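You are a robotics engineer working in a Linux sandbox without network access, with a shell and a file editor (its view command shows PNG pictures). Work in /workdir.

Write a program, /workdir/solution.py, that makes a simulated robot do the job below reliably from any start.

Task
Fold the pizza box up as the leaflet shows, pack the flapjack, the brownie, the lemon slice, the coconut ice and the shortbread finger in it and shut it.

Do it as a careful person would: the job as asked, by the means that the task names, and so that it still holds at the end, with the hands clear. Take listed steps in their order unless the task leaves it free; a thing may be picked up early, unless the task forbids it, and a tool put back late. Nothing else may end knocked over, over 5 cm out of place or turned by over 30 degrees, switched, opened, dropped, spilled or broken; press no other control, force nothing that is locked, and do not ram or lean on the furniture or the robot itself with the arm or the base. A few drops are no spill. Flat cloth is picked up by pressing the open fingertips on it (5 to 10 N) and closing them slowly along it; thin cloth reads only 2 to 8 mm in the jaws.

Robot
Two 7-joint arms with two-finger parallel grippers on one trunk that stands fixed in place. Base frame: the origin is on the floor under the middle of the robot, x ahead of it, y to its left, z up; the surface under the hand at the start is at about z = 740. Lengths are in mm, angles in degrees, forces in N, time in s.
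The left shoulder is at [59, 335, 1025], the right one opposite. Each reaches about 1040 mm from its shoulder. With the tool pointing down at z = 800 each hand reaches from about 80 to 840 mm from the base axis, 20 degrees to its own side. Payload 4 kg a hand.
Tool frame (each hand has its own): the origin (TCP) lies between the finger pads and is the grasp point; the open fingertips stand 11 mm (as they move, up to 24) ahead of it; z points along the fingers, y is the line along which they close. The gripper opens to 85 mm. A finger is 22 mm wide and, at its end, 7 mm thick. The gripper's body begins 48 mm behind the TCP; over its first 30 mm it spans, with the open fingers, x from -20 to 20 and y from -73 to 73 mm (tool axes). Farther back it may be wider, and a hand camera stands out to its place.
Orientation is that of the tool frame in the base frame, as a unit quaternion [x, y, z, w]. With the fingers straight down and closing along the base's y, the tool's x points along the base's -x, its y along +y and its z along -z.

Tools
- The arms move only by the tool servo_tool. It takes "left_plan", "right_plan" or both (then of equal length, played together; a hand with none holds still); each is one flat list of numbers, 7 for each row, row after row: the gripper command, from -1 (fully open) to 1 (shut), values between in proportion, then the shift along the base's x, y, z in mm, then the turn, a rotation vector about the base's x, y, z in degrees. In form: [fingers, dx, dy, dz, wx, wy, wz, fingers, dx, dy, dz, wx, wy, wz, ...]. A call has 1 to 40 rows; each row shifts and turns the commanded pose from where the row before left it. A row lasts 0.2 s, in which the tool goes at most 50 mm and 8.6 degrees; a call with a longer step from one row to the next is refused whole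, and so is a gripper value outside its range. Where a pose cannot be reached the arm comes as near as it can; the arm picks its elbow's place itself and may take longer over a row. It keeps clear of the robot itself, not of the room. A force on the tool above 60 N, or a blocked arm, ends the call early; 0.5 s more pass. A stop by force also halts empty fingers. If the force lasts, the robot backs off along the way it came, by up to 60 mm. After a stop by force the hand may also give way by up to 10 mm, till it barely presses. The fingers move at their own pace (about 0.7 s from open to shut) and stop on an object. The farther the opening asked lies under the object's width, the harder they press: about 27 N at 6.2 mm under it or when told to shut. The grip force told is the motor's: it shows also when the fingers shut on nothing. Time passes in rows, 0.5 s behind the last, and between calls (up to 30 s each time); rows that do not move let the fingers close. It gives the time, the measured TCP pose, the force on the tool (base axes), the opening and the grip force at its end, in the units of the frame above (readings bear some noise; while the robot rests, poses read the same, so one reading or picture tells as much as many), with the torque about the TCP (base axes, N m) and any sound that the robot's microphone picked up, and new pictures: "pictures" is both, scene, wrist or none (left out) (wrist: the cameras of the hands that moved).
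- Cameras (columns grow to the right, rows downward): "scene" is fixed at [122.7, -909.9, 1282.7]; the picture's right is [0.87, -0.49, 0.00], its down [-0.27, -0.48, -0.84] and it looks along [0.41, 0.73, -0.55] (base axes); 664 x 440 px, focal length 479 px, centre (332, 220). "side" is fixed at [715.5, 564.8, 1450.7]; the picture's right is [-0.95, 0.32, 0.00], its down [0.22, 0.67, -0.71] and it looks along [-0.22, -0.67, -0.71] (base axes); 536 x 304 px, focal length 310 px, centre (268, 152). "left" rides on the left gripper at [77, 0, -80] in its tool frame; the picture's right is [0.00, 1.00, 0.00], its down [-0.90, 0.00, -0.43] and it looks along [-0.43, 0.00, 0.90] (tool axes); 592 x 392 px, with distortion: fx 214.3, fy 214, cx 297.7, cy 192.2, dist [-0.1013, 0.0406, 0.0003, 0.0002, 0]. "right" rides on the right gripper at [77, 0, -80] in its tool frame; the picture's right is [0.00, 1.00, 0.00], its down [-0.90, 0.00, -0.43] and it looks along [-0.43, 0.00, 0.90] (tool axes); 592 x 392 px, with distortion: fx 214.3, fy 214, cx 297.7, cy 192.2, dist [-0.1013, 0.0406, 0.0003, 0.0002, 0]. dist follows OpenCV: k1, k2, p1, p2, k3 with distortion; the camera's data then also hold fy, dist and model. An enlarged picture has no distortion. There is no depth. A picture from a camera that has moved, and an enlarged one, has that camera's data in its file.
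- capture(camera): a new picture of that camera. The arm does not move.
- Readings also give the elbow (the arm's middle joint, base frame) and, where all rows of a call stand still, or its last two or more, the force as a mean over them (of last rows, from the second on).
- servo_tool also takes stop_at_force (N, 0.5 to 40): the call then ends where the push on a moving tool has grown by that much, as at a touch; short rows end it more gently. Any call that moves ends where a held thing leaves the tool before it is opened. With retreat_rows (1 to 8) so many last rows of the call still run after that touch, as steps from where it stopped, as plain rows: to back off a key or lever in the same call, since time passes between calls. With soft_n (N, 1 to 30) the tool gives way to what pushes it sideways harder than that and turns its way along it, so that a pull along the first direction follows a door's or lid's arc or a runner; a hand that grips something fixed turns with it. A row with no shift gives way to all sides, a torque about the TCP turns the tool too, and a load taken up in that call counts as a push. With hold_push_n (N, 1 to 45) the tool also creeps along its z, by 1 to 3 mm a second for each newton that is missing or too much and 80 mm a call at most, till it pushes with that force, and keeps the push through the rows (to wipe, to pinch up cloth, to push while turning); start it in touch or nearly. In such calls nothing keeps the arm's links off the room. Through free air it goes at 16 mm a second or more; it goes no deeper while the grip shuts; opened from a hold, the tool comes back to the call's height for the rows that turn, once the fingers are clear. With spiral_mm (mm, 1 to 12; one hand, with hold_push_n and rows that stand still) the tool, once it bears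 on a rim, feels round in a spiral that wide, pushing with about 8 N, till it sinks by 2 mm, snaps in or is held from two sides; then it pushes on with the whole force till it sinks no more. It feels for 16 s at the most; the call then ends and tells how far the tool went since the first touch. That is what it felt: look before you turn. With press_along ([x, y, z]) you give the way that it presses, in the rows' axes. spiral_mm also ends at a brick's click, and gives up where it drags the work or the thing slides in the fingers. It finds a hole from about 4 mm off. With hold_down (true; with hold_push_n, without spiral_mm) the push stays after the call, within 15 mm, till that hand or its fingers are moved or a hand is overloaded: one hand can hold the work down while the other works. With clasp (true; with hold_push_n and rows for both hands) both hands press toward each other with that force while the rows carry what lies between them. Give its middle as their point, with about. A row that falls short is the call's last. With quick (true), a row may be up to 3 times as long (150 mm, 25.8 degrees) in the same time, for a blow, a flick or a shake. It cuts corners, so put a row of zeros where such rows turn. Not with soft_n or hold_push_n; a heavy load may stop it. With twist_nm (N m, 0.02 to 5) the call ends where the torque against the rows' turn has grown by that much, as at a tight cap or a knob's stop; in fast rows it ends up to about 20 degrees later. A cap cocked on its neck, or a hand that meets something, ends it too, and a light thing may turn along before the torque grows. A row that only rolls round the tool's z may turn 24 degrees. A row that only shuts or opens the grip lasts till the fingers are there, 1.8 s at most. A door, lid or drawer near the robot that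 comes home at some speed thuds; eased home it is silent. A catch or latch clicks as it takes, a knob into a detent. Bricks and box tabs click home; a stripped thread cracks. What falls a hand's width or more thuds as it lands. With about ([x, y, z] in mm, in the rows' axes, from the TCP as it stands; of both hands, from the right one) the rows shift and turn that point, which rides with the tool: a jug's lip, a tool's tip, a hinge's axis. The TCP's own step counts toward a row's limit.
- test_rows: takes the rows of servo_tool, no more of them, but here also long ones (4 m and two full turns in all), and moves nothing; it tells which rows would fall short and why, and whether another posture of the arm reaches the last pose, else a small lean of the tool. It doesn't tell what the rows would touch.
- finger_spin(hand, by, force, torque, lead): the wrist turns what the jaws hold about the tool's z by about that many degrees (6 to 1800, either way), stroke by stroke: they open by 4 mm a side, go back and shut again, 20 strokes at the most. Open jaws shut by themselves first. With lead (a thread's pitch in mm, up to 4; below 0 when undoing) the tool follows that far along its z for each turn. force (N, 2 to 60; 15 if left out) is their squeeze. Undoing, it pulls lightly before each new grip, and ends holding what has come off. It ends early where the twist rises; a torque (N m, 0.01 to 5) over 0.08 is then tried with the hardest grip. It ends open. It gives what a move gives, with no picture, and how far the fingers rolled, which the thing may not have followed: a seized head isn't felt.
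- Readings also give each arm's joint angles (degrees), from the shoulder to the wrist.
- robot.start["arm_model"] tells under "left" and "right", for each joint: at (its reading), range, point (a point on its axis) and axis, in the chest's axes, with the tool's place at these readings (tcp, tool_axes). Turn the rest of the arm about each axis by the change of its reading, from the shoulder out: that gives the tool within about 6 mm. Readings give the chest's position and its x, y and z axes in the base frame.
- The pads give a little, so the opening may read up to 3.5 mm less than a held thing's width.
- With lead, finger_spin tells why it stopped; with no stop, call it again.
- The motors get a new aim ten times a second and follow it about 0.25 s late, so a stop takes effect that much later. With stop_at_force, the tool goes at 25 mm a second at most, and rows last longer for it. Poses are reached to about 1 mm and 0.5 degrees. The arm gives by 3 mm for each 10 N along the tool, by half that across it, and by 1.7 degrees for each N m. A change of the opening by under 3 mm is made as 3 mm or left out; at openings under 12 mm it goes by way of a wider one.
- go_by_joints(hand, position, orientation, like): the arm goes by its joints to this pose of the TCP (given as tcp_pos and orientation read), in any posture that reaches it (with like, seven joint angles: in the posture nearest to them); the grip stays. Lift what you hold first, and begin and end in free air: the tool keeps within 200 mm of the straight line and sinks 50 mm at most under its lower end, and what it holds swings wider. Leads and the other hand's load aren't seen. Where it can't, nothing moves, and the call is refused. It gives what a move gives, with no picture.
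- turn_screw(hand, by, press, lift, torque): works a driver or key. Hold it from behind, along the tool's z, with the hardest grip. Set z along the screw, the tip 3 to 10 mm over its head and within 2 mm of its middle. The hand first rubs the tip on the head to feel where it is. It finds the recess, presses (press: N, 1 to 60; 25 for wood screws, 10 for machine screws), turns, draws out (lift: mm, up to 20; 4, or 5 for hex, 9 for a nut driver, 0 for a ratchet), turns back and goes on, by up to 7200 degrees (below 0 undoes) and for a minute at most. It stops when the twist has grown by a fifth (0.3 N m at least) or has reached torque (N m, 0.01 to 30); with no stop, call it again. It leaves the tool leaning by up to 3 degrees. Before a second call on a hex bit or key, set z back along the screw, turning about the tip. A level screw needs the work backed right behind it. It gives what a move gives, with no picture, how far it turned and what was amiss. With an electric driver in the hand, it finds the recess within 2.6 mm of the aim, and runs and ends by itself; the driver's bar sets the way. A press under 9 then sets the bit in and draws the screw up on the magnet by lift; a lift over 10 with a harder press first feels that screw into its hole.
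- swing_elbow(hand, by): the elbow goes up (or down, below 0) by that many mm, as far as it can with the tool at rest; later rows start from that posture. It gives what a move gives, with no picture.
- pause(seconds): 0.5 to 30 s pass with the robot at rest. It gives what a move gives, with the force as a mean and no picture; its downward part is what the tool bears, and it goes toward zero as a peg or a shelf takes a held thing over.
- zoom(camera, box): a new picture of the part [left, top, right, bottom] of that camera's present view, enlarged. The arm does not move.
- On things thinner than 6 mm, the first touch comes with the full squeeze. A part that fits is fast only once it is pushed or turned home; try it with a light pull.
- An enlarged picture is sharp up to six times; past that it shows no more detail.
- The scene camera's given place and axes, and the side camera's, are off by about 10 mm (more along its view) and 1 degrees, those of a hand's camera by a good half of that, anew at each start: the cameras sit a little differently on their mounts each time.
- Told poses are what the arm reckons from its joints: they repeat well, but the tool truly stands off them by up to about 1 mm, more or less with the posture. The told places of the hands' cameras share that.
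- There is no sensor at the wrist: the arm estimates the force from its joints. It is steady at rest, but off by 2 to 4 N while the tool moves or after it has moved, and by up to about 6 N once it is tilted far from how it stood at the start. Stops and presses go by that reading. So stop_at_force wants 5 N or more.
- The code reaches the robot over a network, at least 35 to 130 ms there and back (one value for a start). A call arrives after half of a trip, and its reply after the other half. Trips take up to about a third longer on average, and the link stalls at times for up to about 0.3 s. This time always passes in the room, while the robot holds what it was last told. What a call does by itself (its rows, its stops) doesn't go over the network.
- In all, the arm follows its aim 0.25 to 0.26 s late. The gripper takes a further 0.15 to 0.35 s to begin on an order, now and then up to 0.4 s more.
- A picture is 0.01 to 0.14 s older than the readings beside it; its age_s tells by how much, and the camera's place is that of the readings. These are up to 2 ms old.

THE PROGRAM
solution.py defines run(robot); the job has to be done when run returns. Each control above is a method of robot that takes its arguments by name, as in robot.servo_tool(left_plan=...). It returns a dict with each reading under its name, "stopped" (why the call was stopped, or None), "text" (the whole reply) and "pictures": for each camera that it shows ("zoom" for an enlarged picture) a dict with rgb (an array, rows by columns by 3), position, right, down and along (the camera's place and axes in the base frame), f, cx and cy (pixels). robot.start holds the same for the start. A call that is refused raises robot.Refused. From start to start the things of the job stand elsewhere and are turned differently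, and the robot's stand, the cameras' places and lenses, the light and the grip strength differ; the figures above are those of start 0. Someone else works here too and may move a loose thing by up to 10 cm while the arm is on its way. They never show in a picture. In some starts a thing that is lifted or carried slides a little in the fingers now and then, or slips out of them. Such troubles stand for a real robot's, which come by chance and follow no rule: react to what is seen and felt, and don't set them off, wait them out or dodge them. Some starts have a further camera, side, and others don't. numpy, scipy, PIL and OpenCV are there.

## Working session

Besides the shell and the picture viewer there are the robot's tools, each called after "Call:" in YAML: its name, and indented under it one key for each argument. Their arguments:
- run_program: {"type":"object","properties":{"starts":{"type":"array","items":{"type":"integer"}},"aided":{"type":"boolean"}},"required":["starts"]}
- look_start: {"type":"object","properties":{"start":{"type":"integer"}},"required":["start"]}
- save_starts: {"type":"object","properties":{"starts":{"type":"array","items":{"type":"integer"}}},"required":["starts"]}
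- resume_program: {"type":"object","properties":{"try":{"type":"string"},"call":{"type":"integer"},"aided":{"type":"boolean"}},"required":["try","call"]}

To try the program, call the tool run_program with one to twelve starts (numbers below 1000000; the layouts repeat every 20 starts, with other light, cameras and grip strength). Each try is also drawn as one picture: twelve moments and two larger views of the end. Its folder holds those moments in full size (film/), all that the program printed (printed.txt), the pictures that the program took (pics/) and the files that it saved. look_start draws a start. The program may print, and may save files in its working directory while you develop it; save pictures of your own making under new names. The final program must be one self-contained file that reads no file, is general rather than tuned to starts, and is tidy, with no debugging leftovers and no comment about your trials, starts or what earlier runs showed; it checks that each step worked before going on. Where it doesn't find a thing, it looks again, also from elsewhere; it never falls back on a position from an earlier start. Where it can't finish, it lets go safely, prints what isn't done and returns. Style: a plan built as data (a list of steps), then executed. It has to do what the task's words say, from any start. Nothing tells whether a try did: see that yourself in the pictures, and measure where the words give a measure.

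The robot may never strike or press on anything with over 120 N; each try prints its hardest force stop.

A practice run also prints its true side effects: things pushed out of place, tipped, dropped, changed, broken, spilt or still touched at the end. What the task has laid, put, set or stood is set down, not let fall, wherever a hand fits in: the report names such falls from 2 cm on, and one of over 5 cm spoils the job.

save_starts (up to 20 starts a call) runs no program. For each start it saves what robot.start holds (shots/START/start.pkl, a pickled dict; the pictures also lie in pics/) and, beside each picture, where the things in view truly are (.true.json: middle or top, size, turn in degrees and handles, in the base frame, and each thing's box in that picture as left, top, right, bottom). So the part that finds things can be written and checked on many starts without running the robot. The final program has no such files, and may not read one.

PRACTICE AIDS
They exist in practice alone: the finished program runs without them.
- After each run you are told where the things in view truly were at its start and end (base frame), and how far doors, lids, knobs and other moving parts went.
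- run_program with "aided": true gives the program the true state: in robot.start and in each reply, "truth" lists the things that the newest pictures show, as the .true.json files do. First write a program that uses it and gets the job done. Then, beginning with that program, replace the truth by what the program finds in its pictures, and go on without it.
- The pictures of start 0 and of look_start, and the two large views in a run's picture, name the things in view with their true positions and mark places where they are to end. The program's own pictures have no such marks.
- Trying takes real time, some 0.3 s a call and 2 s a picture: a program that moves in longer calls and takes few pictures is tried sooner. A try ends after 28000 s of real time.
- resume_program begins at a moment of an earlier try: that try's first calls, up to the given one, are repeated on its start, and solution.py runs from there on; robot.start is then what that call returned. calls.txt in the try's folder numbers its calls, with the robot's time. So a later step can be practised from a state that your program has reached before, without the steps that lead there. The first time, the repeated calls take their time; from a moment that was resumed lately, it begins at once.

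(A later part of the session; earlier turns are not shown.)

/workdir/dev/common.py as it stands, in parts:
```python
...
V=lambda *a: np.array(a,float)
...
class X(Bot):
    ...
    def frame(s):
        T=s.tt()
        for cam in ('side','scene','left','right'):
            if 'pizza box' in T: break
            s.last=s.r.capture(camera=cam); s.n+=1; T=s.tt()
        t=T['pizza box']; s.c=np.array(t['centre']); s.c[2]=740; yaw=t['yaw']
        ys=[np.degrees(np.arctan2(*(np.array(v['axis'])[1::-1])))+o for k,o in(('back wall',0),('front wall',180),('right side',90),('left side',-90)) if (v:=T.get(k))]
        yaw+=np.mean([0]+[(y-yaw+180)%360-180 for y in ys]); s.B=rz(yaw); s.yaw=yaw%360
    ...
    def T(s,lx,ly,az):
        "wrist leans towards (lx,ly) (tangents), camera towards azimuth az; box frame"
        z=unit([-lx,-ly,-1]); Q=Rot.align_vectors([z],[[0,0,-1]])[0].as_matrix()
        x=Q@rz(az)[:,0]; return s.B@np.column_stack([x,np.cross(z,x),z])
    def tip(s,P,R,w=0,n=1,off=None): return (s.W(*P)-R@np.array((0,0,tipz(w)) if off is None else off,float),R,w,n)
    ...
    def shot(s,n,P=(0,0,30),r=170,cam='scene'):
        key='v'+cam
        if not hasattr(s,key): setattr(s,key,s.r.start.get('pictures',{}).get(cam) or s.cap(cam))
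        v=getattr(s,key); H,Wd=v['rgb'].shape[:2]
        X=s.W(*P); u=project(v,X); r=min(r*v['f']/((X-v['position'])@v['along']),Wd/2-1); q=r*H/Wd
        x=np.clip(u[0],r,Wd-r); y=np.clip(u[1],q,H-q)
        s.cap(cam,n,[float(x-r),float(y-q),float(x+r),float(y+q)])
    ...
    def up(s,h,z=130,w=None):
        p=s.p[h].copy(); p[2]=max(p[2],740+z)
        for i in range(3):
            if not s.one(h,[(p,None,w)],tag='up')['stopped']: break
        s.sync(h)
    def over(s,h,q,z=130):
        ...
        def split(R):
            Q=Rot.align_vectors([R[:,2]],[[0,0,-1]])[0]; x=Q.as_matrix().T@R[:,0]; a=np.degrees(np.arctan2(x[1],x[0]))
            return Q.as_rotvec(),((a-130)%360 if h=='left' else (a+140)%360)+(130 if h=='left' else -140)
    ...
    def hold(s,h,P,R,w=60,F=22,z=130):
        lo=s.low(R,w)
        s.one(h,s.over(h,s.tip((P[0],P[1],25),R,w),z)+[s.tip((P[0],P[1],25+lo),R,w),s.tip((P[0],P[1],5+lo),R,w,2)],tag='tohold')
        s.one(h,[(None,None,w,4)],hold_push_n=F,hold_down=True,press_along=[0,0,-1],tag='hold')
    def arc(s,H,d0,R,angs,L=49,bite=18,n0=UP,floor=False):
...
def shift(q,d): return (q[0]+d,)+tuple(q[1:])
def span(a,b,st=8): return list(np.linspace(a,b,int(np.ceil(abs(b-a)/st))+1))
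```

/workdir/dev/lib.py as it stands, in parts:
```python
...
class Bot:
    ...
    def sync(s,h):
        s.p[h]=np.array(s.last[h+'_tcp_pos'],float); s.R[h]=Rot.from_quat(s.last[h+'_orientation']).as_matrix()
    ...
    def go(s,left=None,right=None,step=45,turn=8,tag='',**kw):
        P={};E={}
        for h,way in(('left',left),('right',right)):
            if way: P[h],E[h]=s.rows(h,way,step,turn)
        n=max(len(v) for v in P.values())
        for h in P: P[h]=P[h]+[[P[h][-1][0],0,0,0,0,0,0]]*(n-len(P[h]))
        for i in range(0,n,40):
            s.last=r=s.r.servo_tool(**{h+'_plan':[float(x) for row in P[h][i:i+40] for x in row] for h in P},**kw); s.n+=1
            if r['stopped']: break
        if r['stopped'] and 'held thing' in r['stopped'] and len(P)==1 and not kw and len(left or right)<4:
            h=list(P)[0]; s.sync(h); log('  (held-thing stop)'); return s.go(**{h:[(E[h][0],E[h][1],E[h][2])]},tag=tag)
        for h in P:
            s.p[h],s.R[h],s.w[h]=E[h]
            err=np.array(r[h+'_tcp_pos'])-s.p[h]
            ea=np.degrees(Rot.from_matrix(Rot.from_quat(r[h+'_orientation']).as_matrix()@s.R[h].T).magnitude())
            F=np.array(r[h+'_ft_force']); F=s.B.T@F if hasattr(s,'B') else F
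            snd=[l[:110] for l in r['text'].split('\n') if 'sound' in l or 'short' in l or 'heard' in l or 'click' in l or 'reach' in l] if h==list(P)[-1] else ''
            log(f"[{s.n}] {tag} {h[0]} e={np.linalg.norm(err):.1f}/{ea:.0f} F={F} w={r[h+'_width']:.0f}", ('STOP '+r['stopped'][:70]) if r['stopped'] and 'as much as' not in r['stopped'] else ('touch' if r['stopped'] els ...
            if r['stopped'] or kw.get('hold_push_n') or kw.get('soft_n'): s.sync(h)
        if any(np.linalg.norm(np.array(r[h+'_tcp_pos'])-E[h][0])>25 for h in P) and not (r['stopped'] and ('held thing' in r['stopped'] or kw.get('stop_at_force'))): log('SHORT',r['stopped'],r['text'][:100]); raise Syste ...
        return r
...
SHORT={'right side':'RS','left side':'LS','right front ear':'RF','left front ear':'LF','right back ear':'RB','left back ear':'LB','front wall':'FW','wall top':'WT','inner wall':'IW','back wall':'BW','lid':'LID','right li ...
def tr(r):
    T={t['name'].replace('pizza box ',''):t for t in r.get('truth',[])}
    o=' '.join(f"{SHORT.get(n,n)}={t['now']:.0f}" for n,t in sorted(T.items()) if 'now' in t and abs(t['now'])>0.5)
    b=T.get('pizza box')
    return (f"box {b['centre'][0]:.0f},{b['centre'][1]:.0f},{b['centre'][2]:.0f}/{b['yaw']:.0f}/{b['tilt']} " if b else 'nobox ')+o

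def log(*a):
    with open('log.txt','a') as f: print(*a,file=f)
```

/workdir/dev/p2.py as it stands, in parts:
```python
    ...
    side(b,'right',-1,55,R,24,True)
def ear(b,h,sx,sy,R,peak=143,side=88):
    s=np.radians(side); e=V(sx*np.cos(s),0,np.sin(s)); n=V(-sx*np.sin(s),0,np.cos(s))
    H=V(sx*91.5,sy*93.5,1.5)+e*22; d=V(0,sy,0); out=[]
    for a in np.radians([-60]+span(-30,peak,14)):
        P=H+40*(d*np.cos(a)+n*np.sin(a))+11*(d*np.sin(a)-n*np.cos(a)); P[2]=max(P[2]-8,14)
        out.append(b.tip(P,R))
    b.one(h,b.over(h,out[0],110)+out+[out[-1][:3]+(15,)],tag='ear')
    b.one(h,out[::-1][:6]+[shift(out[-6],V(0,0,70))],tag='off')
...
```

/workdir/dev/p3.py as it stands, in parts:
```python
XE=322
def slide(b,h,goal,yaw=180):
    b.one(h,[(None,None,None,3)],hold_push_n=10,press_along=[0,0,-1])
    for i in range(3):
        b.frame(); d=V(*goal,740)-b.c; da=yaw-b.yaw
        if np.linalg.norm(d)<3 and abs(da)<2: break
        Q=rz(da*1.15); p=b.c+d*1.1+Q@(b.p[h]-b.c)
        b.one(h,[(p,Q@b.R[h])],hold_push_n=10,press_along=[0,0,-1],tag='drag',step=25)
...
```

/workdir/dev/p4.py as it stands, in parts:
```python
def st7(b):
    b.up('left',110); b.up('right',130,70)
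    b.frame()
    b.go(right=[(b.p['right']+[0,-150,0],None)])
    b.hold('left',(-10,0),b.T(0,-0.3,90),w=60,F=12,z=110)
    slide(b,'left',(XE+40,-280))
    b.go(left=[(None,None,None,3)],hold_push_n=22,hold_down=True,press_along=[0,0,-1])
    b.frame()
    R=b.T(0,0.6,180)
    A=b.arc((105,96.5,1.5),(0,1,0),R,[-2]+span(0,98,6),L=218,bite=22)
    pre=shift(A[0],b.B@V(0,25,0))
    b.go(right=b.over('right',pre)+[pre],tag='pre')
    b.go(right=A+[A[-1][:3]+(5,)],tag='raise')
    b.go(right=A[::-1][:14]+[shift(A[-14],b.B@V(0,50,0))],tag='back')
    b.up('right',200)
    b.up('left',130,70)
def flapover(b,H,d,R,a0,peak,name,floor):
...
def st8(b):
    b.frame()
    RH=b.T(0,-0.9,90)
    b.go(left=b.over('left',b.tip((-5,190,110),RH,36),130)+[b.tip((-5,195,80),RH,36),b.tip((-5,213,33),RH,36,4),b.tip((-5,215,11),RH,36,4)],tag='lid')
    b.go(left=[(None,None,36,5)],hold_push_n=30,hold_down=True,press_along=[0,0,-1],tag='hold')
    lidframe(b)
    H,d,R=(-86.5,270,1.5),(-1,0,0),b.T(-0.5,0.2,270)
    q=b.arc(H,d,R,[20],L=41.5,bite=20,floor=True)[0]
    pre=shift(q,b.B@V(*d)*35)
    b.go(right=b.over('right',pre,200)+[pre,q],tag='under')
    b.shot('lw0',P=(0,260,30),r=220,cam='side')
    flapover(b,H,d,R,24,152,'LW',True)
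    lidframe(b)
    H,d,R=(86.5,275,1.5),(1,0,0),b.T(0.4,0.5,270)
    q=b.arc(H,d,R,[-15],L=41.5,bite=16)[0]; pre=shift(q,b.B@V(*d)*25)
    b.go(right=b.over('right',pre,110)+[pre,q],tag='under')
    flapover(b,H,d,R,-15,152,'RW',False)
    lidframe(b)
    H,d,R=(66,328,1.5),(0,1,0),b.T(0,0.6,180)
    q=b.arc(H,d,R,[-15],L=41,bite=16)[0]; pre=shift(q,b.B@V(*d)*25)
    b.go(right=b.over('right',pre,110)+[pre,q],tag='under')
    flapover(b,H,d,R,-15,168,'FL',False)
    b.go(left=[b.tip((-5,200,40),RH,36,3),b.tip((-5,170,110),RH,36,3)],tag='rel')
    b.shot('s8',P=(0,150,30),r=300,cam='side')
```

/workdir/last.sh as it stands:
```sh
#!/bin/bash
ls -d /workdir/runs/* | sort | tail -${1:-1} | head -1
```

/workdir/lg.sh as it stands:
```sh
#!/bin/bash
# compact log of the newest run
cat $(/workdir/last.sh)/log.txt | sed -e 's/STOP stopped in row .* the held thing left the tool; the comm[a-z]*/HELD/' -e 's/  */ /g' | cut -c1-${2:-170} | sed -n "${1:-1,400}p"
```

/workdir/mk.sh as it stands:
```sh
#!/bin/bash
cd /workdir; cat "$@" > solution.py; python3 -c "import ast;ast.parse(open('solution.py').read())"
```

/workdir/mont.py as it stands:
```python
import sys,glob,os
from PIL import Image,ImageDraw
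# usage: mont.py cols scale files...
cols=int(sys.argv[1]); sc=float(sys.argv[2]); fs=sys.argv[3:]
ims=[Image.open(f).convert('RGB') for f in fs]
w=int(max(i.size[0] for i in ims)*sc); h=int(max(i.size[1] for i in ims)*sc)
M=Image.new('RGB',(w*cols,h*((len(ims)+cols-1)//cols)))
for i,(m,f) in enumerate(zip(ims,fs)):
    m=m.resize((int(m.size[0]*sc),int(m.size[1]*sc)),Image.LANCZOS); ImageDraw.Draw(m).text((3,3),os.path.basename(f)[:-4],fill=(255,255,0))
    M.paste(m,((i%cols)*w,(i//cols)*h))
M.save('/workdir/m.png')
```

Call:
resume_program:
  try: "025_start12"
  call: 54
  aided: true

```text
start 12: the program ran to its end; ended at 192 s after 19 calls; force stops 0; side effects: wj box is still touched; wj box roll is still touched; picture: runs/027_start12/film.png
truly, at the start (base frame, mm): pizza box middle [480.0, -235.0, 741.0], turned 178.0 degrees; flapjack middle [657.0, 53.0, 749.0], turned 13.0 degrees; pizza box inside top [480.0, -237.0, 743.0], turned 178.0 degrees; brownie middle [453.0, 40.0, 750.0], turned 95.0 degrees; lemon slice middle [566.0, 110.0, 750.0], turned -98.0 degrees; coconut ice middle [386.0, 58.0, 750.0], turned -154.0 degrees; shortbread finger middle [538.0, 38.0, 748.0], turned -163.0 degrees; pizza box back wall middle [476.0, -356.0, 741.0], turned to -0.0 degrees (shut 90.0, open 0.0); pizza box right side middle [364.0, -232.0, 741.0], turned to 0.0 degrees (shut 90.0, open 0.0); pizza box right back ear middle [361.0, -352.0, 741.0], turned to 0.0 degrees (shut 90.0, open 0.0); pizza box left side middle [595.0, -239.0, 741.0], turned to 0.0 degrees (shut 90.0, open 0.0); pizza box left back ear middle [591.0, -359.0, 741.0], turned to 0.0 degrees (shut 90.0, open 0.0); pizza box lid middle [472.0, -471.0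, 741.0], turned to 0.0 degrees (shut 90.0, open 0.0); pizza box front wall middle [483.0, -115.0, 741.0], turned to -0.0 degrees (shut 90.0, open 0.0); pizza box right lid wing middle [366.0, -471.0, 741.0], turned to 0.0 degrees (shut 90.0, open 0.0); pizza box right front ear middle [368.0, -109.0, 741.0], turned to -0.0 degrees (shut 90.0, open 0.0)
truly, at the end (base frame, mm): pizza box middle [375.0, -288.0, 741.0], turned 179.0 degrees; flapjack middle [657.0, 53.0, 749.0], turned 13.0 degrees; pizza box inside top [375.0, -290.0, 743.0], turned 179.0 degrees; brownie middle [453.0, 40.0, 750.0], turned 95.0 degrees; lemon slice middle [566.0, 110.0, 750.0], turned -98.0 degrees; coconut ice middle [386.0, 58.0, 750.0], turned -154.0 degrees; shortbread finger middle [538.0, 38.0, 748.0], turned -163.0 degrees; pizza box wall top middle [376.0, -196.0, 790.0], turned to 81.7 degrees (shut 90.0, open 0.0); pizza box inner wall middle [376.0, -199.0, 767.0], turned to 97.4 degrees (shut 90.0, open 0.0); pizza box front wall middle [376.0, -192.0, 766.0], turned to 90.6 degrees (shut 90.0, open 0.0); pizza box right back ear middle [309.0, -385.0, 765.0], turned to 80.9 degrees (shut 90.0, open 0.0); pizza box left front ear middle [438.0, -196.0, 765.0], turned to 90.1 degrees (shut 90.0, open 0.0); pizza box back wall middle [373.0, -409.0, 741.0], turned to 0.0 degrees (shut 90.0, open 0.0); pizza box right front ear middle [313.0, -195.0, 766.0], turned to 90.1 degrees (shut 90.0, open 0.0); pizza box right side middle [283.0, -287.0, 766.0], turned to 89.9 degrees (shut 90.0, open 0.0); pizza box left back ear middle [438.0, -387.0, 765.0], turned to 80.5 degrees (shut 90.0, open 0.0)
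truly, parts that move: pizza box back wall turns from 90 (shut) to 0 (open) degrees: -0 at the start, -0 to -0 on the way, 0 at the end; pizza box right side turns from 90 (shut) to 0 (open) degrees: 0 at the start, 0 to 90.5 on the way, 89.9 at the end; pizza box right back ear turns from 90 (shut) to 0 (open) degrees: 0 at the start, 0 to 80.9 on the way, 80.9 at the end; pizza box left side turns from 90 (shut) to 0 (open) degrees: 0 at the start, 0 to 82.4 on the way, 82.4 at the end; pizza box left back ear turns from 90 (shut) to 0 (open) degrees: 0 at the start, 0 to 80.5 on the way, 80.5 at the end; pizza box lid turns from 90 (shut) to 0 (open) degrees: 0 at the start, 0 to 0 on the way, 0 at the end; pizza box front wall turns from 90 (shut) to 0 (open) degrees: -0 at the start, -0 to 92.6 on the way, 90.6 at the end; pizza box right lid wing turns from 90 (shut) to 0 (open) degrees: 0 at the start, 0 to 0 on the way, 0 at the end
```

```bash
cd /workdir; ./lg.sh | sed -e 's/ LB=[0-9]*//' -e 's/ RB=[0-9]*//'
```

```text
[1] back l e=2.7/0 F=[0.3 1.9 1.5] w=0 box 375,-288,741/179/0 FW=49 IW=2 LS=82 RF=80 RS=81 WT=27
[2] pose l e=1.9/0 F=[0.7 1.7 2.7] w=40 box 375,-288,741/179/0 FW=49 IW=2 LF=82 LS=82 RS=81 WT=27
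[3] in l e=2.1/0 F=[1.8 0.2 3. ] w=40 box 375,-288,741/179/0 FW=91 IW=5 LF=98 RF=97 RS=81 WT=43
[4] roll l e=4.4/1 F=[0.4 3.9 9.7] w=41 box 375,-288,741/179/0 FW=90 IW=17 LF=98 RF=98 RS=84 WT=61
 (held-thing stop)
[6] roll l e=1.2/1 F=[0.9 2.3 6.6] w=38 box 375,-289,741/179/0 FW=90 IW=15 LF=94 RF=94 RS=89 WT=87
[7] roll l e=2.4/0 F=[0.4 0.2 8.3] w=35 box 375,-289,741/179/0 FW=91 IW=17 LF=94 RF=94 RS=90 WT=98
 (held-thing stop)
[9] roll l e=5.5/1 F=[-1.6 2.2 8.5] w=29 box 375,-289,741/179/0 FW=91 IW=26 LF=91 RF=91 RS=90 WT=99
[10] roll l e=6.3/1 F=[-1.4 0.6 9.9] w=26 box 375,-289,741/179/0 FW=90 IW=37 LF=90 RF=90 RS=90 WT=99
[11] roll l e=3.3/0 F=[-0.3 4.3 4.8] w=29 box 375,-288,741/179/0 FW=90 IW=45 LF=90 RF=90 RS=90 WT=98
[12] roll l e=1.2/0 F=[-0.5 2.2 4.5] w=36 box 375,-288,741/179/0 FW=90 IW=47 LF=90 RF=90 RS=90 WT=98
[13] roll l e=1.8/0 F=[-3.9 4.1 0.2] w=26 box 375,-288,741/179/0 FW=90 IW=58 LF=90 RF=90 RS=90 WT=98
[14] roll l e=2.7/0 F=[-2.6 6.4 0.1] w=21 box 375,-288,741/179/0 FW=89 IW=78 LF=90 RF=90 RS=90 WT=86
[15] pinch l e=2.0/0 F=[-0.1 4.4 -1.9] w=9 box 375,-288,741/179/0 FW=90 IW=109 LF=90 RF=90 RS=90 WT=72
[16] open l e=1.3/0 F=[-1.3 1.8 -0.4] w=40 box 375,-288,741/179/0 FW=90 IW=100 LF=90 RF=90 RS=90 WT=79
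[17] up l e=1.7/0 F=[-0.9 -0.3 0.2] w=40 box 375,-288,741/179/0 FW=90 IW=100 LF=90 RF=90 RS=90 WT=79
[18] l e=1.4/0 F=[0.4 0.5 0.6] w=0 box 375,-288,741/179/0 FW=90 IW=99 LF=90 RF=90 RS=90 WT=80
[19] top l e=5.6/0 F=[ 3.2 -5.2 18.5] w=0 ['heard: click, click'] box 375,-288,741/179/0 FW=91 IW=97 LF=90 RF=90 RS=90 WT=82
```

```bash
cd /workdir
cat > dev/p5.py <<'E'
def st9(b,xg=XE+120):
    b.up('right',200)
    b.frame()
    b.go(right=[(b.p['right']+[60,-100,0],None)])
    b.hold('left',(0,0),b.T(0,-0.3,90),w=60,F=12,z=130)
    slide(b,'left',(xg,-280))
    b.up('left',120)
def st10(b):
    b.frame()
    RL=b.T(0,-0.6,90)
    b.go(left=b.over('left',b.tip((0,-99,70),RL),120)+[b.tip((0,-99,70),RL),b.tip((0,-99,60),RL,0,2)],tag='tohold')
    b.go(left=[(None,None,0,5)],hold_push_n=12,hold_down=True,press_along=[0,0,-1],tag='hold')
    b.frame()
    R=b.T(0,0.7,180)
    A=b.arc((0,96.5,1.5),(0,1,0),R,[12]+span(20,90,6),L=232,bite=25)
    pre=shift(A[0],b.B@V(0,45,0))
    b.go(right=b.over('right',pre,200)+[pre],tag='pre')
    b.go(right=A,tag='raise')
    b.shot('c0',P=(0,0,80),r=300)
    for angs in (span(96,130,6),span(136,150,6),[156,161],[165],[169],[173]):
        b.go(right=b.arc((0,96.5,50.5),(0,1,0),R,angs,L=182,bite=25),tag='shut %d'%angs[-1])
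        if angs[-1] in (161,169): b.shot('c%d'%angs[-1],P=(0,0,50),r=200); b.shot('d%d'%angs[-1],P=(0,0,50),r=200,cam='side')
    b.go(left=[shift((b.p['left'],None),b.B@V(0,-25,25))],tag='away')
    b.go(right=b.arc((0,96.5,50.5),(0,1,0),R,[177,180,181],L=182,bite=25),tag='shut')
    b.go(right=[(None,None,0,8)],hold_push_n=10,press_along=[0,0,-1],tag='press')
    b.up('right',150); b.r.pause(seconds=3)
    b.up('left',150)
    b.shot('c9',P=(0,0,50),r=200); b.shot('d9',P=(0,0,50),r=200,cam='side'); log(tr(b.r.capture(camera='scene')))
E
python3 - <<'E'
s=open('/workdir/dev/p4.py').read()
s=s.replace("b.go(left=[b.tip((-5,200,40),RH,36,3),b.tip((-5,170,110),RH,36,3)],tag='rel')","b.go(left=[b.tip((-5,200,40),RH,36,3),b.tip((-5,170,110),RH,36,3)],tag='rel'); b.sync('left'); b.go(left=[b.tip((-5,60,120),RH,36,3)])")
s=s.replace("bite=20,floor=True)[0]","bite=16,floor=True)[0]").replace("-15,168,'FL'","-15,174,'FL'")
open('/workdir/dev/p4.py','w').write(s)
E
cat > dev/r.py <<'E'
def run(robot):
    try: main(robot)
    except SystemError as e: log(e)
def main(robot):
    b=X(robot); b.w['right']=60; st7(b); st8(b); st9(b); st10(b)
E
./mk.sh dev/lib.py dev/common.py dev/p2.py dev/p3.py dev/p4.py dev/p5.py dev/r.py; tail -1 runs/027_start12/calls.txt
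```

```text
73 191.9 s servo_tool
```

Call:
resume_program:
  try: "027_start12"
  call: 73
  aided: true

```text
start 12: the program ran to its end; ended at 342 s after 65 calls; force stops 0; side effects: none; picture: runs/028_start12/film.png
truly, at the start (base frame, mm): pizza box middle [480.0, -235.0, 741.0], turned 178.0 degrees; flapjack middle [657.0, 53.0, 749.0], turned 13.0 degrees; pizza box inside top [480.0, -237.0, 743.0], turned 178.0 degrees; brownie middle [453.0, 40.0, 750.0], turned 95.0 degrees; lemon slice middle [566.0, 110.0, 750.0], turned -98.0 degrees; coconut ice middle [386.0, 58.0, 750.0], turned -154.0 degrees; shortbread finger middle [538.0, 38.0, 748.0], turned -163.0 degrees; pizza box back wall middle [476.0, -356.0, 741.0], turned to -0.0 degrees (shut 90.0, open 0.0); pizza box right side middle [364.0, -232.0, 741.0], turned to 0.0 degrees (shut 90.0, open 0.0); pizza box right back ear middle [361.0, -352.0, 741.0], turned to 0.0 degrees (shut 90.0, open 0.0); pizza box left side middle [595.0, -239.0, 741.0], turned to 0.0 degrees (shut 90.0, open 0.0); pizza box left back ear middle [591.0, -359.0, 741.0], turned to 0.0 degrees (shut 90.0, open 0.0); pizza box lid middle [472.0, -471.0, 741.0], turned to 0.0 degrees (shut 90.0, open 0.0); pizza box front wall middle [483.0, -115.0, 741.0], turned to -0.0 degrees (shut 90.0, open 0.0); pizza box right lid wing middle [366.0, -471.0, 741.0], turned to 0.0 degrees (shut 90.0, open 0.0); pizza box right front ear middle [368.0, -109.0, 741.0], turned to -0.0 degrees (shut 90.0, open 0.0)
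truly, at the end (base frame, mm): pizza box middle [439.0, -281.0, 741.0], turned 176.0 degrees; flapjack middle [657.0, 53.0, 749.0], turned 13.0 degrees; pizza box inside top [439.0, -282.0, 743.0], turned 176.0 degrees; brownie middle [453.0, 40.0, 750.0], turned 95.0 degrees; lemon slice middle [566.0, 110.0, 750.0], turned -98.0 degrees; coconut ice middle [386.0, 58.0, 750.0], turned -154.0 degrees; shortbread finger middle [538.0, 38.0, 748.0], turned -163.0 degrees; pizza box wall top middle [446.0, -187.0, 790.0], turned to 81.8 degrees (shut 90.0, open 0.0); pizza box inner wall middle [445.0, -191.0, 767.0], turned to 97.2 degrees (shut 90.0, open 0.0); pizza box front wall middle [446.0, -184.0, 766.0], turned to 89.5 degrees (shut 90.0, open 0.0); pizza box right front ear middle [383.0, -183.0, 766.0], turned to 89.6 degrees (shut 90.0, open 0.0); pizza box left front ear middle [508.0, -192.0, 766.0], turned to 89.6 degrees (shut 90.0, open 0.0); pizza box right side middle [347.0, -274.0, 766.0], turned to 88.8 degrees (shut 90.0, open 0.0); pizza box left side middle [531.0, -287.0, 766.0], turned to 88.8 degrees (shut 90.0, open 0.0); pizza box right back ear middle [367.0, -373.0, 766.0], turned to 80.8 degrees (shut 90.0, open 0.0); pizza box left back ear middle [497.0, -383.0, 766.0], turned to 80.6 degrees (shut 90.0, open 0.0)
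truly, parts that move: pizza box back wall turns from 90 (shut) to 0 (open) degrees: -0 at the start, -0 to 4.8 on the way, 4.8 at the end; pizza box right side turns from 90 (shut) to 0 (open) degrees: 0 at the start, 0 to 90.5 on the way, 88.8 at the end; pizza box right back ear turns from 90 (shut) to 0 (open) degrees: 0 at the start, 0 to 81.1 on the way, 80.8 at the end; pizza box left side turns from 90 (shut) to 0 (open) degrees: 0 at the start, 0 to 90.2 on the way, 88.8 at the end; pizza box left back ear turns from 90 (shut) to 0 (open) degrees: 0 at the start, 0 to 80.7 on the way, 80.6 at the end; pizza box lid turns from 90 (shut) to 0 (open) degrees: 0 at the start, 0 to 8.7 on the way, 7.3 at the end; pizza box front wall turns from 90 (shut) to 0 (open) degrees: -0 at the start, -0 to 92.6 on the way, 89.5 at the end; pizza box right lid wing turns from 90 (shut) to 0 (open) degrees: 0 at the start, 0 to 151.2 on the way, 90.1 at the end
```

```bash
cd /workdir; ./lg.sh 13,80 | sed -e 's/ [LR][FS]=[0-9]*//g' -e 's/ [FI]W=[0-9]*//g' -e 's/ WT=[0-9]*//g'
```

```text
[13] up r e=1.5/0 F=[ 0.4 -0.4 0.3] w=0 box 363,-280,741/-180/0 LB=81 RB=81
[14] up l e=17.9/1 F=[1.3 2.1 1.6] w=70 box 363,-280,741/-180/0 LB=81 RB=81
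[15] lid l e=0.7/0 F=[0.1 2.9 2.2] w=36 box 363,-283,767/-180/11 BW=3 LB=80 LW=17 LID=9 RB=81 RW=1
[16] hold l e=3.7/1 F=[ 5.3 -11.4 26.2] w=37 box 363,-283,766/-180/11 BW=3 LB=80 LW=17 LID=8 RB=81 RW=1
[17] under r e=4.6/1 F=[-10.2 2.8 2.6] w=0 box 363,-283,761/-180/9 BW=3 LB=80 LW=17 LID=6 RB=81 RW=1
[20] LW r e=7.7/0 F=[-10.4 -3.2 9.7] w=0 box 363,-283,758/-180/8 BW=3 LB=80 LW=58 LID=4 RB=81 RW=1
[21] LW r e=2.2/1 F=[-5.7 0.5 1.6] w=0 box 363,-282,754/-180/6 BW=3 LB=80 LW=151 LID=3 RB=81 RW=1
[23] off r e=1.1/0 F=[-2.4 1.8 -0.8] w=0 box 363,-282,747/-180/3 BW=3 LB=80 LW=90 RB=81 RW=1
[24] under r e=1.3/1 F=[ 1.4 -0.6 1.2] w=0 box 363,-282,747/-180/3 BW=3 LB=80 LW=90 RB=81 RW=1
[25] RW r e=1.8/0 F=[ 1.7 -0. 0.4] w=0 box 363,-285,747/-178/3 BW=3 LB=80 LW=90 RB=81 RW=59
[26] RW r e=1.4/0 F=[5.2 0.2 2.8] w=0 box 363,-285,747/-178/3 BW=3 LB=80 LW=90 RB=81 RW=151
[28] off r e=2.0/0 F=[ 0.8 -0.8 -0.5] w=0 box 363,-285,747/-178/3 BW=3 LB=80 LW=90 RB=81 RW=90
[29] under r e=8.4/1 F=[ 2.7 9.1 11.9] w=0 box 363,-285,747/-178/3 BW=3 LB=80 LW=90 RB=81 RW=90
[30] FL r e=2.1/1 F=[ 0.5 2. -0.7] w=0 box 363,-285,747/-178/3 BW=3 LB=80 LW=90 FL=66 RB=81 RW=90
[31] FL r e=1.5/0 F=[-1.6 2.7 3.7] w=0 box 363,-285,747/-178/3 BW=3 LB=80 LW=90 FL=172 RB=81 RW=90
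[33] off r e=1.9/1 F=[-0.4 1.5 -1.1] w=0 box 363,-285,747/-178/3 BW=3 LB=80 LW=90 FL=103 RB=81 RW=90
 (held-thing stop)
[35] rel l e=0.4/0 F=[1.3 2.8 1.7] w=36 box 363,-281,741/-178/0 BW=4 LB=80 LW=90 LID=4 FL=103 RB=81 RW=90
[36] l e=0.5/0 F=[1.1 3.8 2.9] w=36 box 363,-281,741/-178/0 BW=4 LB=80 FL=103 RB=81 RW=90
[38] up r e=2.1/0 F=[-1.3 0.8 -0.9] w=0 box 363,-281,741/-178/0 BW=4 LB=80 FL=103 RB=81
[39] r e=0.3/0 F=[-0.9 0.1 -1.5] w=0 box 363,-281,741/-178/0 BW=4 LB=80 RB=81
[40] tohold l e=0.3/0 F=[-1.4 0.8 0.5] w=60 box 363,-281,741/-178/0 LB=80 RB=81
[41] hold l e=2.8/0 F=[ 0.1 -2.7 11.5] w=61 box 363,-281,741/-178/0 LB=80 RB=81
[42] l e=0.1/0 F=[-0.1 -2.3 10.6] w=60 box 363,-281,741/-178/0 LB=80 RB=81
[43] drag l e=2.5/0 F=[ 4.2 -0.7 8.8] w=61 box 425,-284,741/175/0 BW=4 LB=80
[44] drag l e=0.9/0 F=[1.7 4.1 8.3] w=60 box 437,-282,741/176/0 BW=5 LB=80
[45] drag l e=0.9/0 F=[1.5 2.9 8. ] w=60 box 439,-281,741/176/0 BW=5 LB=80
[46] up l e=7.9/1 F=[0.2 0.5 2.5] w=60 box 439,-280,741/176/0 LB=80 RB=81
[47] tohold l e=1.2/0 F=[0.2 1.7 1.3] w=0 box 439,-280,741/176/0 LB=80 FL=103
[48] hold l e=11.9/0 F=[ 2.7 -0.4 11. ] w=0 box 439,-281,741/176/0 LB=80 FL=103
[49] pre r e=0.8/0 F=[-0.6 0.7 -0.6] w=0 box 439,-281,741/176/0 LID=7 FL=103
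[50] raise r e=0.7/0 F=[-1.9 1.1 -0.2] w=0 box 439,-281,741/176/0 LB=81 RB=81
[53] shut 130 r e=0.9/0 F=[-1.2 -0.4 -0.1] w=0 box 439,-281,741/176/0 LB=81 RB=81
[54] shut 150 r e=0.9/0 F=[-1.4 1.1 0.1] w=0 box 439,-281,741/176/0 LB=81 RB=81
[55] shut 161 r e=0.8/0 F=[-1.1 0.6 -0.5] w=0 box 439,-281,741/176/0 LB=81 RB=81
[58] shut 165 r e=0.8/0 F=[-0.8 0.1 -0.6] w=0 box 439,-281,741/176/0 LB=81 RB=81
[59] shut 169 r e=0.8/0 F=[-0.3 0.5 -1. ] w=0 box 439,-281,741/176/0 LB=81 RB=81
[62] shut 173 r e=0.9/0 F=[-0. 0.2 -0.5] w=0 box 439,-281,741/176/0 LB=81 RB=81
[63] away l e=8.4/0 F=[1.1 1.5 1.6] w=0 box 439,-281,741/176/0 LB=81 RB=81
[64] shut r e=0.6/0 F=[-0.5 0.5 0.5] w=0 box 439,-281,741/176/0 LB=81 RB=81
[65] press r e=25.9/0 F=[-0.3 0.6 -0.1] w=0 box 439,-281,741/176/0 LB=81 RB=81
SHORT None time_s: 342.0
left_tcp_pos: [448.2, -144.0, 826.3]
left_orientation: [-0.656, 0.706, -0.185, -0.194]
short
```

```bash
cd /workdir; ./lg.sh 1,12 | sed -e 's/ [LR][FS]=[0-9]*//g' -e 's/ [FI]W=[0-9]*//g' -e 's/ WT=[0-9]*//g'
```

```text
[1] up l e=12.6/1 F=[ 1.4 1.8 -0.2] w=0 box 375,-288,741/179/0 LB=80 RB=81
[2] up r e=8.8/1 F=[-0.2 0.7 -0.9] w=70 box 374,-288,741/179/0 LB=80 RB=81
[3] r e=0.3/0 F=[-0.1 0.3 -0.4] w=70 box 374,-288,741/179/0 RB=81
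[4] tohold l e=1.1/0 F=[-0.9 2.2 1. ] w=61 box 374,-288,741/179/0 LB=80 RB=81
[5] hold l e=3.5/1 F=[-0.7 0.5 9.9] w=60 box 375,-289,741/179/0 LB=80 RB=81
[6] l e=0.0/0 F=[-0.6 0.4 10. ] w=60 box 375,-289,741/179/0 LB=80 RB=81
[7] drag l e=3.9/1 F=[-1.5 4.3 7.4] w=60 box 368,-283,741/-180/0 LB=80
[8] drag l e=0.9/0 F=[-3.3 3.8 9.7] w=60 box 363,-280,741/-180/0 LB=80
[9] l e=0.5/0 F=[ 0.2 -1.9 21.7] w=61 box 363,-280,741/-180/0 LB=80
[10] pre r e=1.1/0 F=[-1.6 -0.4 0.1] w=0 box 363,-280,741/-180/0
[11] raise r e=0.4/0 F=[-1.2 -0.4 -1.2] w=0 box 363,-280,741/-180/0 LB=81 RB=81
[12] back r e=0.5/1 F=[-1.6 0.5 -0.1] w=0 box 363,-280,741/-180/0 LB=81
```

```bash
cd /workdir; d=$(./last.sh); ls $d/film; sed -n '82,87p' $d/calls.txt; python3 mont.py 3 0.62 $(ls $d/film/* | head -6)
```

```text
00_162s.png
01_171s.png
02_181s.png
03_203s.png
04_215s.png
05_227s.png
06_249s.png
07_263s.png
08_278s.png
09_317s.png
10_330s.png
11_342s.png
82 205.4 s servo_tool
83 209.8 s servo_tool
84 215.2 s servo_tool
85 219.0 s servo_tool
86 220.2 s servo_tool
87 221.3 s servo_tool
```

View /workdir/m.png

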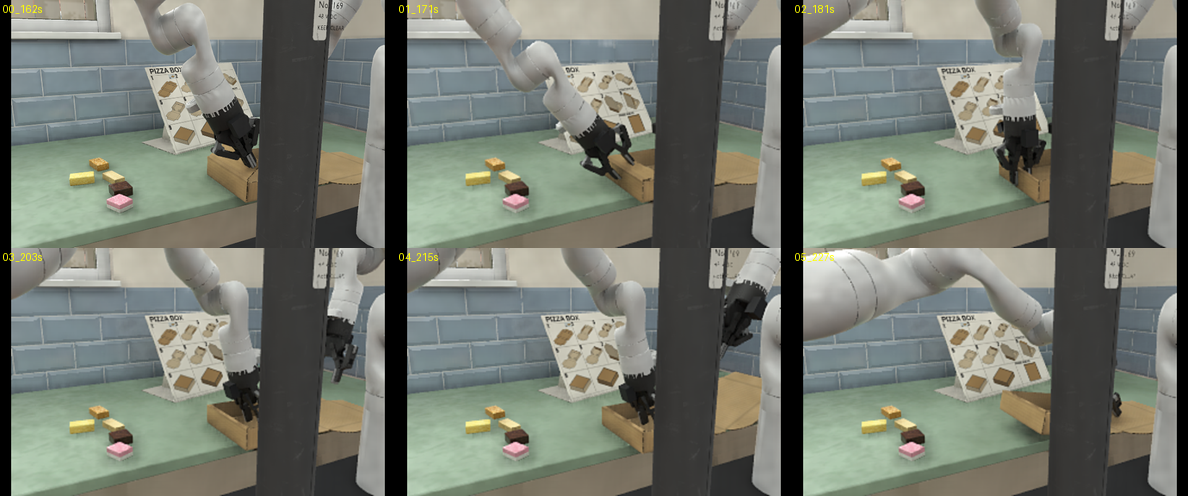

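```bash
cd /workdir; python3 - <<'E'
s=open('/workdir/dev/p4.py').read()
s=s.replace("""    b.go(right=A+[A[-1][:3]+(5,)],tag='raise')
    b.go(right=A[::-1][:14]+[shift(A[-14],b.B@V(0,50,0))],tag='back')
    b.up('right',200)
""","""    b.go(right=A[:6],tag='raise'); see(b)
    b.go(right=A[6:]+[A[-1][:3]+(5,)],tag='raise'); see(b)
    b.go(right=A[::-1][:14]+[shift(A[-14],b.B@V(0,50,0))],tag='back'); see(b)
    b.up('right',200)
""")
s+='''
def see(b,cam='side'):
    b.last=dict(b.last,truth=b.r.capture(camera=cam)['truth']); b.n+=1; log('   see',tr(b.last))
def st8b(b):
    b.up('right',200)
    b.frame()
    b.hold('left',(-10,0),b.T(0,-0.3,90),w=60,F=22,z=120)
    b.frame()
    R=b.T(0,0.6,180)
    A=b.arc((68,96.5,1.5),(0,1,0),R,[-2]+span(0,98,6),L=232,bite=22)
    pre=shift(A[0],b.B@V(0,25,0))
    b.go(right=b.over('right',pre,200)+[pre],tag='pre')
    b.go(right=A+[A[-1][:3]+(25,)],tag='raise'); see(b)
    b.go(right=A[::-1][:14]+[shift(A[-14],b.B@V(0,50,0))],tag='back'); see(b)
    b.up('right',200)
    slide(b,'left',(XE+120,-280))
    b.up('left',120); see(b)
'''
s=s.replace("    b.shot('lw0',P=(0,260,30),r=220,cam='side')\n","    see(b)\n").replace("b.shot('s8',P=(0,150,30),r=300,cam='side')","see(b)")
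open('/workdir/dev/p4.py','w').write(s)
s=open('/workdir/dev/p5.py').read()
s=s.replace("b.shot('c0',P=(0,0,80),r=300)","see(b)").replace("b.shot('c%d'%angs[-1],P=(0,0,50),r=200); ","").replace("b.shot('c9',P=(0,0,50),r=200); ","")
s=s.replace("tag='shut %d'%angs[-1])\n","tag='shut %d'%angs[-1]); see(b)\n").replace("log(tr(b.r.capture(camera='scene')))","see(b)").replace("[12]+span(20,90,6),L=232,bite=25)","[8]+span(14,90,6),L=232,bite=25,floor=True)")
s=s.replace("b.tip((0,-99,60),RL,0,2)]","b.tip((0,-97,56),RL,0,2)]")
open('/workdir/dev/p5.py','w').write(s)
s=open('/workdir/dev/lib.py').read()
s=s.replace("""            log(f"[{s.n}] {tag}""","""            if tag[:1] not in QUIET: log(f"[{s.n}] {tag}""").replace("def tr(r):","QUIET=['']\nHIDE=[]\ndef tr(r):").replace("abs(t['now'])>0.5)","abs(t['now'])>0.5 and SHORT[n] not in HIDE)")
open('/workdir/dev/lib.py','w').write(s)
E
cat > dev/r.py <<'E'
HIDE+='LF RF LS RS FW IW WT'.split(); QUIET+=['u','t','d']
def run(robot):
    try: main(robot)
    except SystemError as e: log(e)
def main(robot):
    b=X(robot); b.w['right']=60; st7(b); st8(b); st8b(b); log('MARK',b.n); st10(b)
E
./mk.sh dev/lib.py dev/common.py dev/p2.py dev/p3.py dev/p4.py dev/p5.py dev/r.py
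```

```text
(no output)
```

Call:
resume_program:
  try: "027_start12"
  call: 73
  aided: true

```text
start 12: the program ran to its end; ended at 359 s after 79 calls; force stops 0; side effects: none; picture: runs/029_start12/film.png
truly, at the start (base frame, mm): pizza box middle [480.0, -235.0, 741.0], turned 178.0 degrees; flapjack middle [657.0, 53.0, 749.0], turned 13.0 degrees; pizza box inside top [480.0, -237.0, 743.0], turned 178.0 degrees; brownie middle [453.0, 40.0, 750.0], turned 95.0 degrees; lemon slice middle [566.0, 110.0, 750.0], turned -98.0 degrees; coconut ice middle [386.0, 58.0, 750.0], turned -154.0 degrees; shortbread finger middle [538.0, 38.0, 748.0], turned -163.0 degrees; pizza box back wall middle [476.0, -356.0, 741.0], turned to -0.0 degrees (shut 90.0, open 0.0); pizza box right side middle [364.0, -232.0, 741.0], turned to 0.0 degrees (shut 90.0, open 0.0); pizza box right back ear middle [361.0, -352.0, 741.0], turned to 0.0 degrees (shut 90.0, open 0.0); pizza box left side middle [595.0, -239.0, 741.0], turned to 0.0 degrees (shut 90.0, open 0.0); pizza box left back ear middle [591.0, -359.0, 741.0], turned to 0.0 degrees (shut 90.0, open 0.0); pizza box lid middle [472.0, -471.0, 741.0], turned to 0.0 degrees (shut 90.0, open 0.0); pizza box front wall middle [483.0, -115.0, 741.0], turned to -0.0 degrees (shut 90.0, open 0.0); pizza box right lid wing middle [366.0, -471.0, 741.0], turned to 0.0 degrees (shut 90.0, open 0.0); pizza box right front ear middle [368.0, -109.0, 741.0], turned to -0.0 degrees (shut 90.0, open 0.0)
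truly, at the end (base frame, mm): pizza box middle [442.0, -279.0, 741.0], turned 177.0 degrees; flapjack middle [657.0, 53.0, 749.0], turned 13.0 degrees; pizza box inside top [442.0, -281.0, 743.0], turned 177.0 degrees; brownie middle [453.0, 40.0, 750.0], turned 95.0 degrees; lemon slice middle [566.0, 110.0, 750.0], turned -98.0 degrees; coconut ice middle [386.0, 58.0, 750.0], turned -154.0 degrees; shortbread finger middle [538.0, 38.0, 748.0], turned -163.0 degrees; pizza box wall top middle [447.0, -186.0, 790.0], turned to 81.8 degrees (shut 90.0, open 0.0); pizza box inner wall middle [446.0, -190.0, 767.0], turned to 97.2 degrees (shut 90.0, open 0.0); pizza box front wall middle [447.0, -183.0, 766.0], turned to 89.5 degrees (shut 90.0, open 0.0); pizza box left front ear middle [509.0, -189.0, 766.0], turned to 89.8 degrees (shut 90.0, open 0.0); pizza box right front ear middle [384.0, -183.0, 766.0], turned to 89.6 degrees (shut 90.0, open 0.0); pizza box left side middle [534.0, -284.0, 766.0], turned to 88.8 degrees (shut 90.0, open 0.0); pizza box right side middle [350.0, -275.0, 766.0], turned to 88.8 degrees (shut 90.0, open 0.0); pizza box left back ear middle [503.0, -380.0, 766.0], turned to 80.6 degrees (shut 90.0, open 0.0); pizza box right back ear middle [372.0, -374.0, 766.0], turned to 80.8 degrees (shut 90.0, open 0.0)
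truly, parts that move: pizza box back wall turns from 90 (shut) to 0 (open) degrees: -0 at the start, -0 to 4.8 on the way, 3.1 at the end; pizza box right side turns from 90 (shut) to 0 (open) degrees: 0 at the start, 0 to 89.9 on the way, 88.8 at the end; pizza box right back ear turns from 90 (shut) to 0 (open) degrees: 0 at the start, 0 to 81.1 on the way, 80.8 at the end; pizza box left side turns from 90 (shut) to 0 (open) degrees: 0 at the start, 0 to 90.2 on the way, 88.8 at the end; pizza box left back ear turns from 90 (shut) to 0 (open) degrees: 0 at the start, 0 to 80.7 on the way, 80.6 at the end; pizza box lid turns from 90 (shut) to 0 (open) degrees: 0 at the start, 0 to 59.7 on the way, 38.3 at the end; pizza box front wall turns from 90 (shut) to 0 (open) degrees: -0 at the start, -0 to 90.6 on the way, 89.5 at the end; pizza box right lid wing turns from 90 (shut) to 0 (open) degrees: 0 at the start, 0 to 150.7 on the way, 89.7 at the end
```

```bash
cd /workdir; ./lg.sh | grep -v -e ' [LR]W r' -e 'FL r' -e 'off r'
```

```text
[5] hold l e=3.5/1 F=[-0.7 0.5 9.9] w=60 box 375,-289,741/179/0 LB=80 RB=81
[10] pre r e=1.2/1 F=[-1.4 -0.4 -0.1] w=0 box 363,-280,741/-179/0 LB=80
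[11] raise r e=0.8/0 F=[ 0.4 2. -0.7] w=0 box 363,-280,741/-179/0 LB=80
 see box 363,-280,741/-179/0 LB=80
[13] raise r e=0.3/0 F=[-1.1 0.4 -0.2] w=0 box 363,-280,741/-179/0 BW=4 LB=81 RB=81
 see box 363,-280,741/-179/0 BW=4 LB=81 RB=81
[15] back r e=0.6/0 F=[-1.7 0.6 -0.6] w=0 box 363,-280,741/-179/0 LB=81 RB=81
 see box 363,-280,741/-179/0 LB=81 RB=81
[19] lid l e=0.5/0 F=[0.7 0.2 3. ] w=36 box 363,-282,765/-179/10 BW=3 LB=80 LW=17 LID=9 RB=81 RW=1
[20] hold l e=3.5/1 F=[ 6.3 -10. 25.8] w=38 box 364,-283,765/-179/11 BW=3 LB=80 LW=17 LID=7 RB=81 RW=1
 see box 364,-283,761/-179/9 BW=3 LB=80 LW=17 LID=6 RB=81 RW=1
 (held-thing stop)
[38] rel l e=0.6/0 F=[2.2 0.4 1.1] w=36 box 363,-280,741/-178/0 BW=3 LB=80 LW=89 LID=3 FL=103 RB=81 RW=90
 see box 363,-280,741/-178/0 BW=3 LB=80 FL=103 RB=81 RW=90
[43] hold l e=3.7/0 F=[ 1.7 -4.9 19.9] w=62 box 363,-281,741/-179/0 BW=3 LB=80 RB=81
[44] pre r e=0.5/1 F=[-0.5 0.9 -0.4] w=0 box 363,-281,741/-178/0 BW=3 LB=80 FL=103
[46] raise r e=0.8/0 F=[-2.3 -0.1 -0.4] w=0 box 363,-281,741/-178/0 BW=4 LB=81 RB=81
 see box 363,-281,741/-178/0 BW=4 LB=81 RB=81
[48] back r e=1.0/0 F=[-1.2 -0.1 -0.1] w=0 box 363,-281,741/-178/0 BW=3 LB=81 FL=84
 see box 363,-281,741/-178/0 BW=3 LB=81 FL=84
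 see box 442,-279,741/177/0 BW=5 LB=80 RB=81
MARK 56
[58] hold l e=6.4/0 F=[ 0.6 -2.4 10.7] w=0 box 442,-279,741/177/0 LB=80 FL=84 RW=90
[59] pre r e=1.5/0 F=[-1.2 0. 0.3] w=0 box 442,-279,741/177/0 LID=14 FL=84 RW=90
[60] raise r e=1.0/0 F=[-1.3 0.5 -0.5] w=0 box 442,-279,741/177/0 LW=89 LID=60 FL=89 RW=90
 see box 442,-279,741/177/0 LID=38 FL=89 RW=90
[62] shut 130 r e=1.8/0 F=[-1.4 0.3 -0.6] w=0 box 442,-279,741/177/0 BW=3 LB=81 RB=81
 see box 442,-279,741/177/0 BW=3 LB=81 RB=81
[64] shut 150 r e=1.3/0 F=[-1.1 0.7 0.8] w=0 box 442,-279,741/177/0 BW=3 LB=81 RB=81
 see box 442,-279,741/177/0 BW=3 LB=81 RB=81
[66] shut 161 r e=1.7/0 F=[-1.4 0.5 -0.2] w=0 box 442,-279,741/177/0 BW=3 LB=81 RB=81
 see box 442,-279,741/177/0 BW=3 LB=81 RB=81
[70] shut 165 r e=1.3/0 F=[-1.2 0.4 0. ] w=0 box 442,-279,741/177/0 LB=81 RB=81
 see box 442,-279,741/177/0 LB=81 RB=81
[72] shut 169 r e=1.3/0 F=[-2.1 0.5 -0.7] w=0 box 442,-279,741/177/0 LB=81 RB=81
 see box 442,-279,741/177/0 LB=81 RB=81
[75] shut 173 r e=1.5/0 F=[-1.3 0.9 0.3] w=0 box 442,-279,741/177/0 LB=81 RB=81
 see box 442,-279,741/177/0 LB=81 RB=81
[77] away l e=7.7/0 F=[1.1 2.4 1.1] w=0 box 442,-279,741/177/0 LB=81 RB=81
[78] shut r e=1.3/0 F=[-0.8 0.9 -0.3] w=0 box 442,-279,741/177/0 LB=81 RB=81
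[79] press r e=25.7/0 F=[-0.9 1.1 0.5] w=0 box 442,-279,741/177/0 LB=81 RB=81
SHORT None time_s: 359.3
left_tcp_pos: [448.5, -144.7, 827.7]
left_orientation: [-0.665, 0.699, -0.183, -0.191]
short
```

```bash
cd /workdir; d=$(./last.sh); ls $d/pics | grep png | tr '\n' ' '; python3 mont.py 4 0.6 $(ls $d/pics/*side.png | head -12)
```

```text
111_side.png 113_side.png 115_side.png 122_side.png 145_side.png 153_side.png 155_side.png 162_side.png 168_side.png 170_side.png 172_side.png 174_side.png 175_side.png 176_zoom.png 178_side.png 180_side.png 181_zoom.png 183_side.png 
```

View /workdir/m.png

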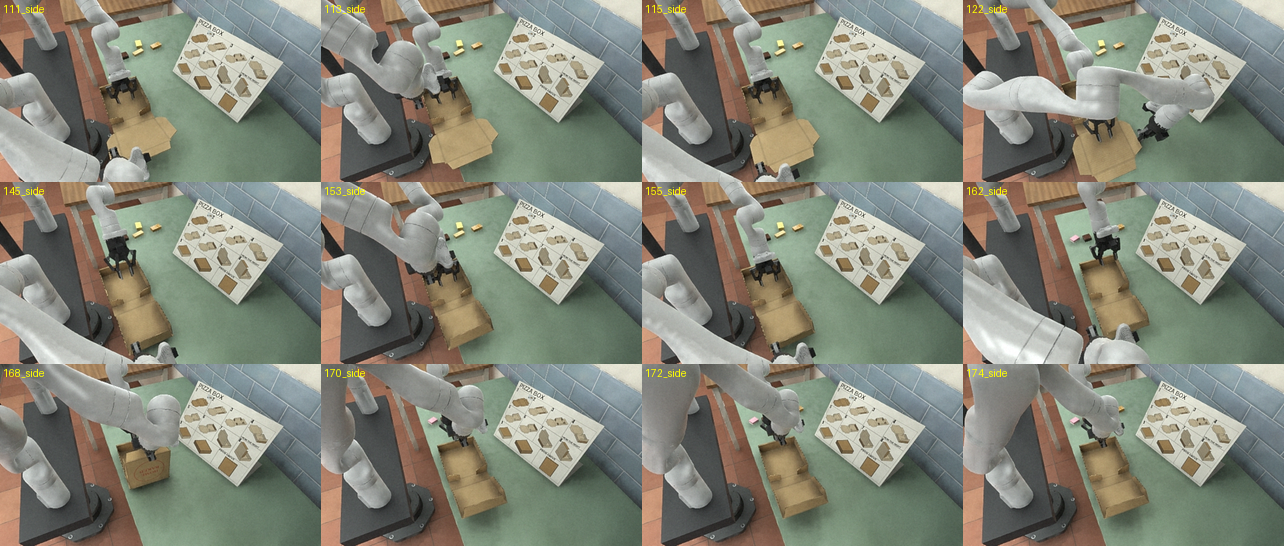

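```bash
cd /workdir
python3 - <<'E'
s=open('/workdir/dev/p2.py').read()
s=s.replace("def ear(b,h,sx,sy,R,peak=143,side=88):","def ear(b,h,sx,sy,R,peak=143,side=88,again=False):")
s=s.replace("[-60]+span(-30,peak,14)","span(55,peak,14) if again else [-60]+span(-30,peak,14)").replace("P[2]=max(P[2]-8,14)","P[2]=max(P[2]-8,20 if again else 14)").replace("[out[-1][:3]+(15,)]","[out[-1][:3]+(30 if again else 15,)]")
open('/workdir/dev/p2.py','w').write(s)
s=open('/workdir/dev/p4.py').read()
s=s.replace("b.hold('left',(-10,0),b.T(0,-0.3,90),w=60,F=12,z=110)","b.hold('left',(0,-40),b.T(0,-0.25,90),w=56,F=12,z=110)")
s=s.replace("""    b.frame()
    R=b.T(0,0.6,180)
    A=b.arc((105""","""    b.frame()
    ear(b,'right',-1,1,b.T(0,0.3,270),160,90,True); ear(b,'right',1,1,b.T(0,0.3,270),160,90,True)
    b.frame()
    R=b.T(0,0.6,180)
    A=b.arc((105""")
s=s.replace("b.go(right=A[:6],tag='raise'); see(b)\n    b.go(right=A[6:]+","b.go(right=A+")
open('/workdir/dev/p4.py','w').write(s)
E
./mk.sh dev/lib.py dev/common.py dev/p2.py dev/p3.py dev/p4.py dev/p5.py dev/r.py
```

```text
(no output)
```

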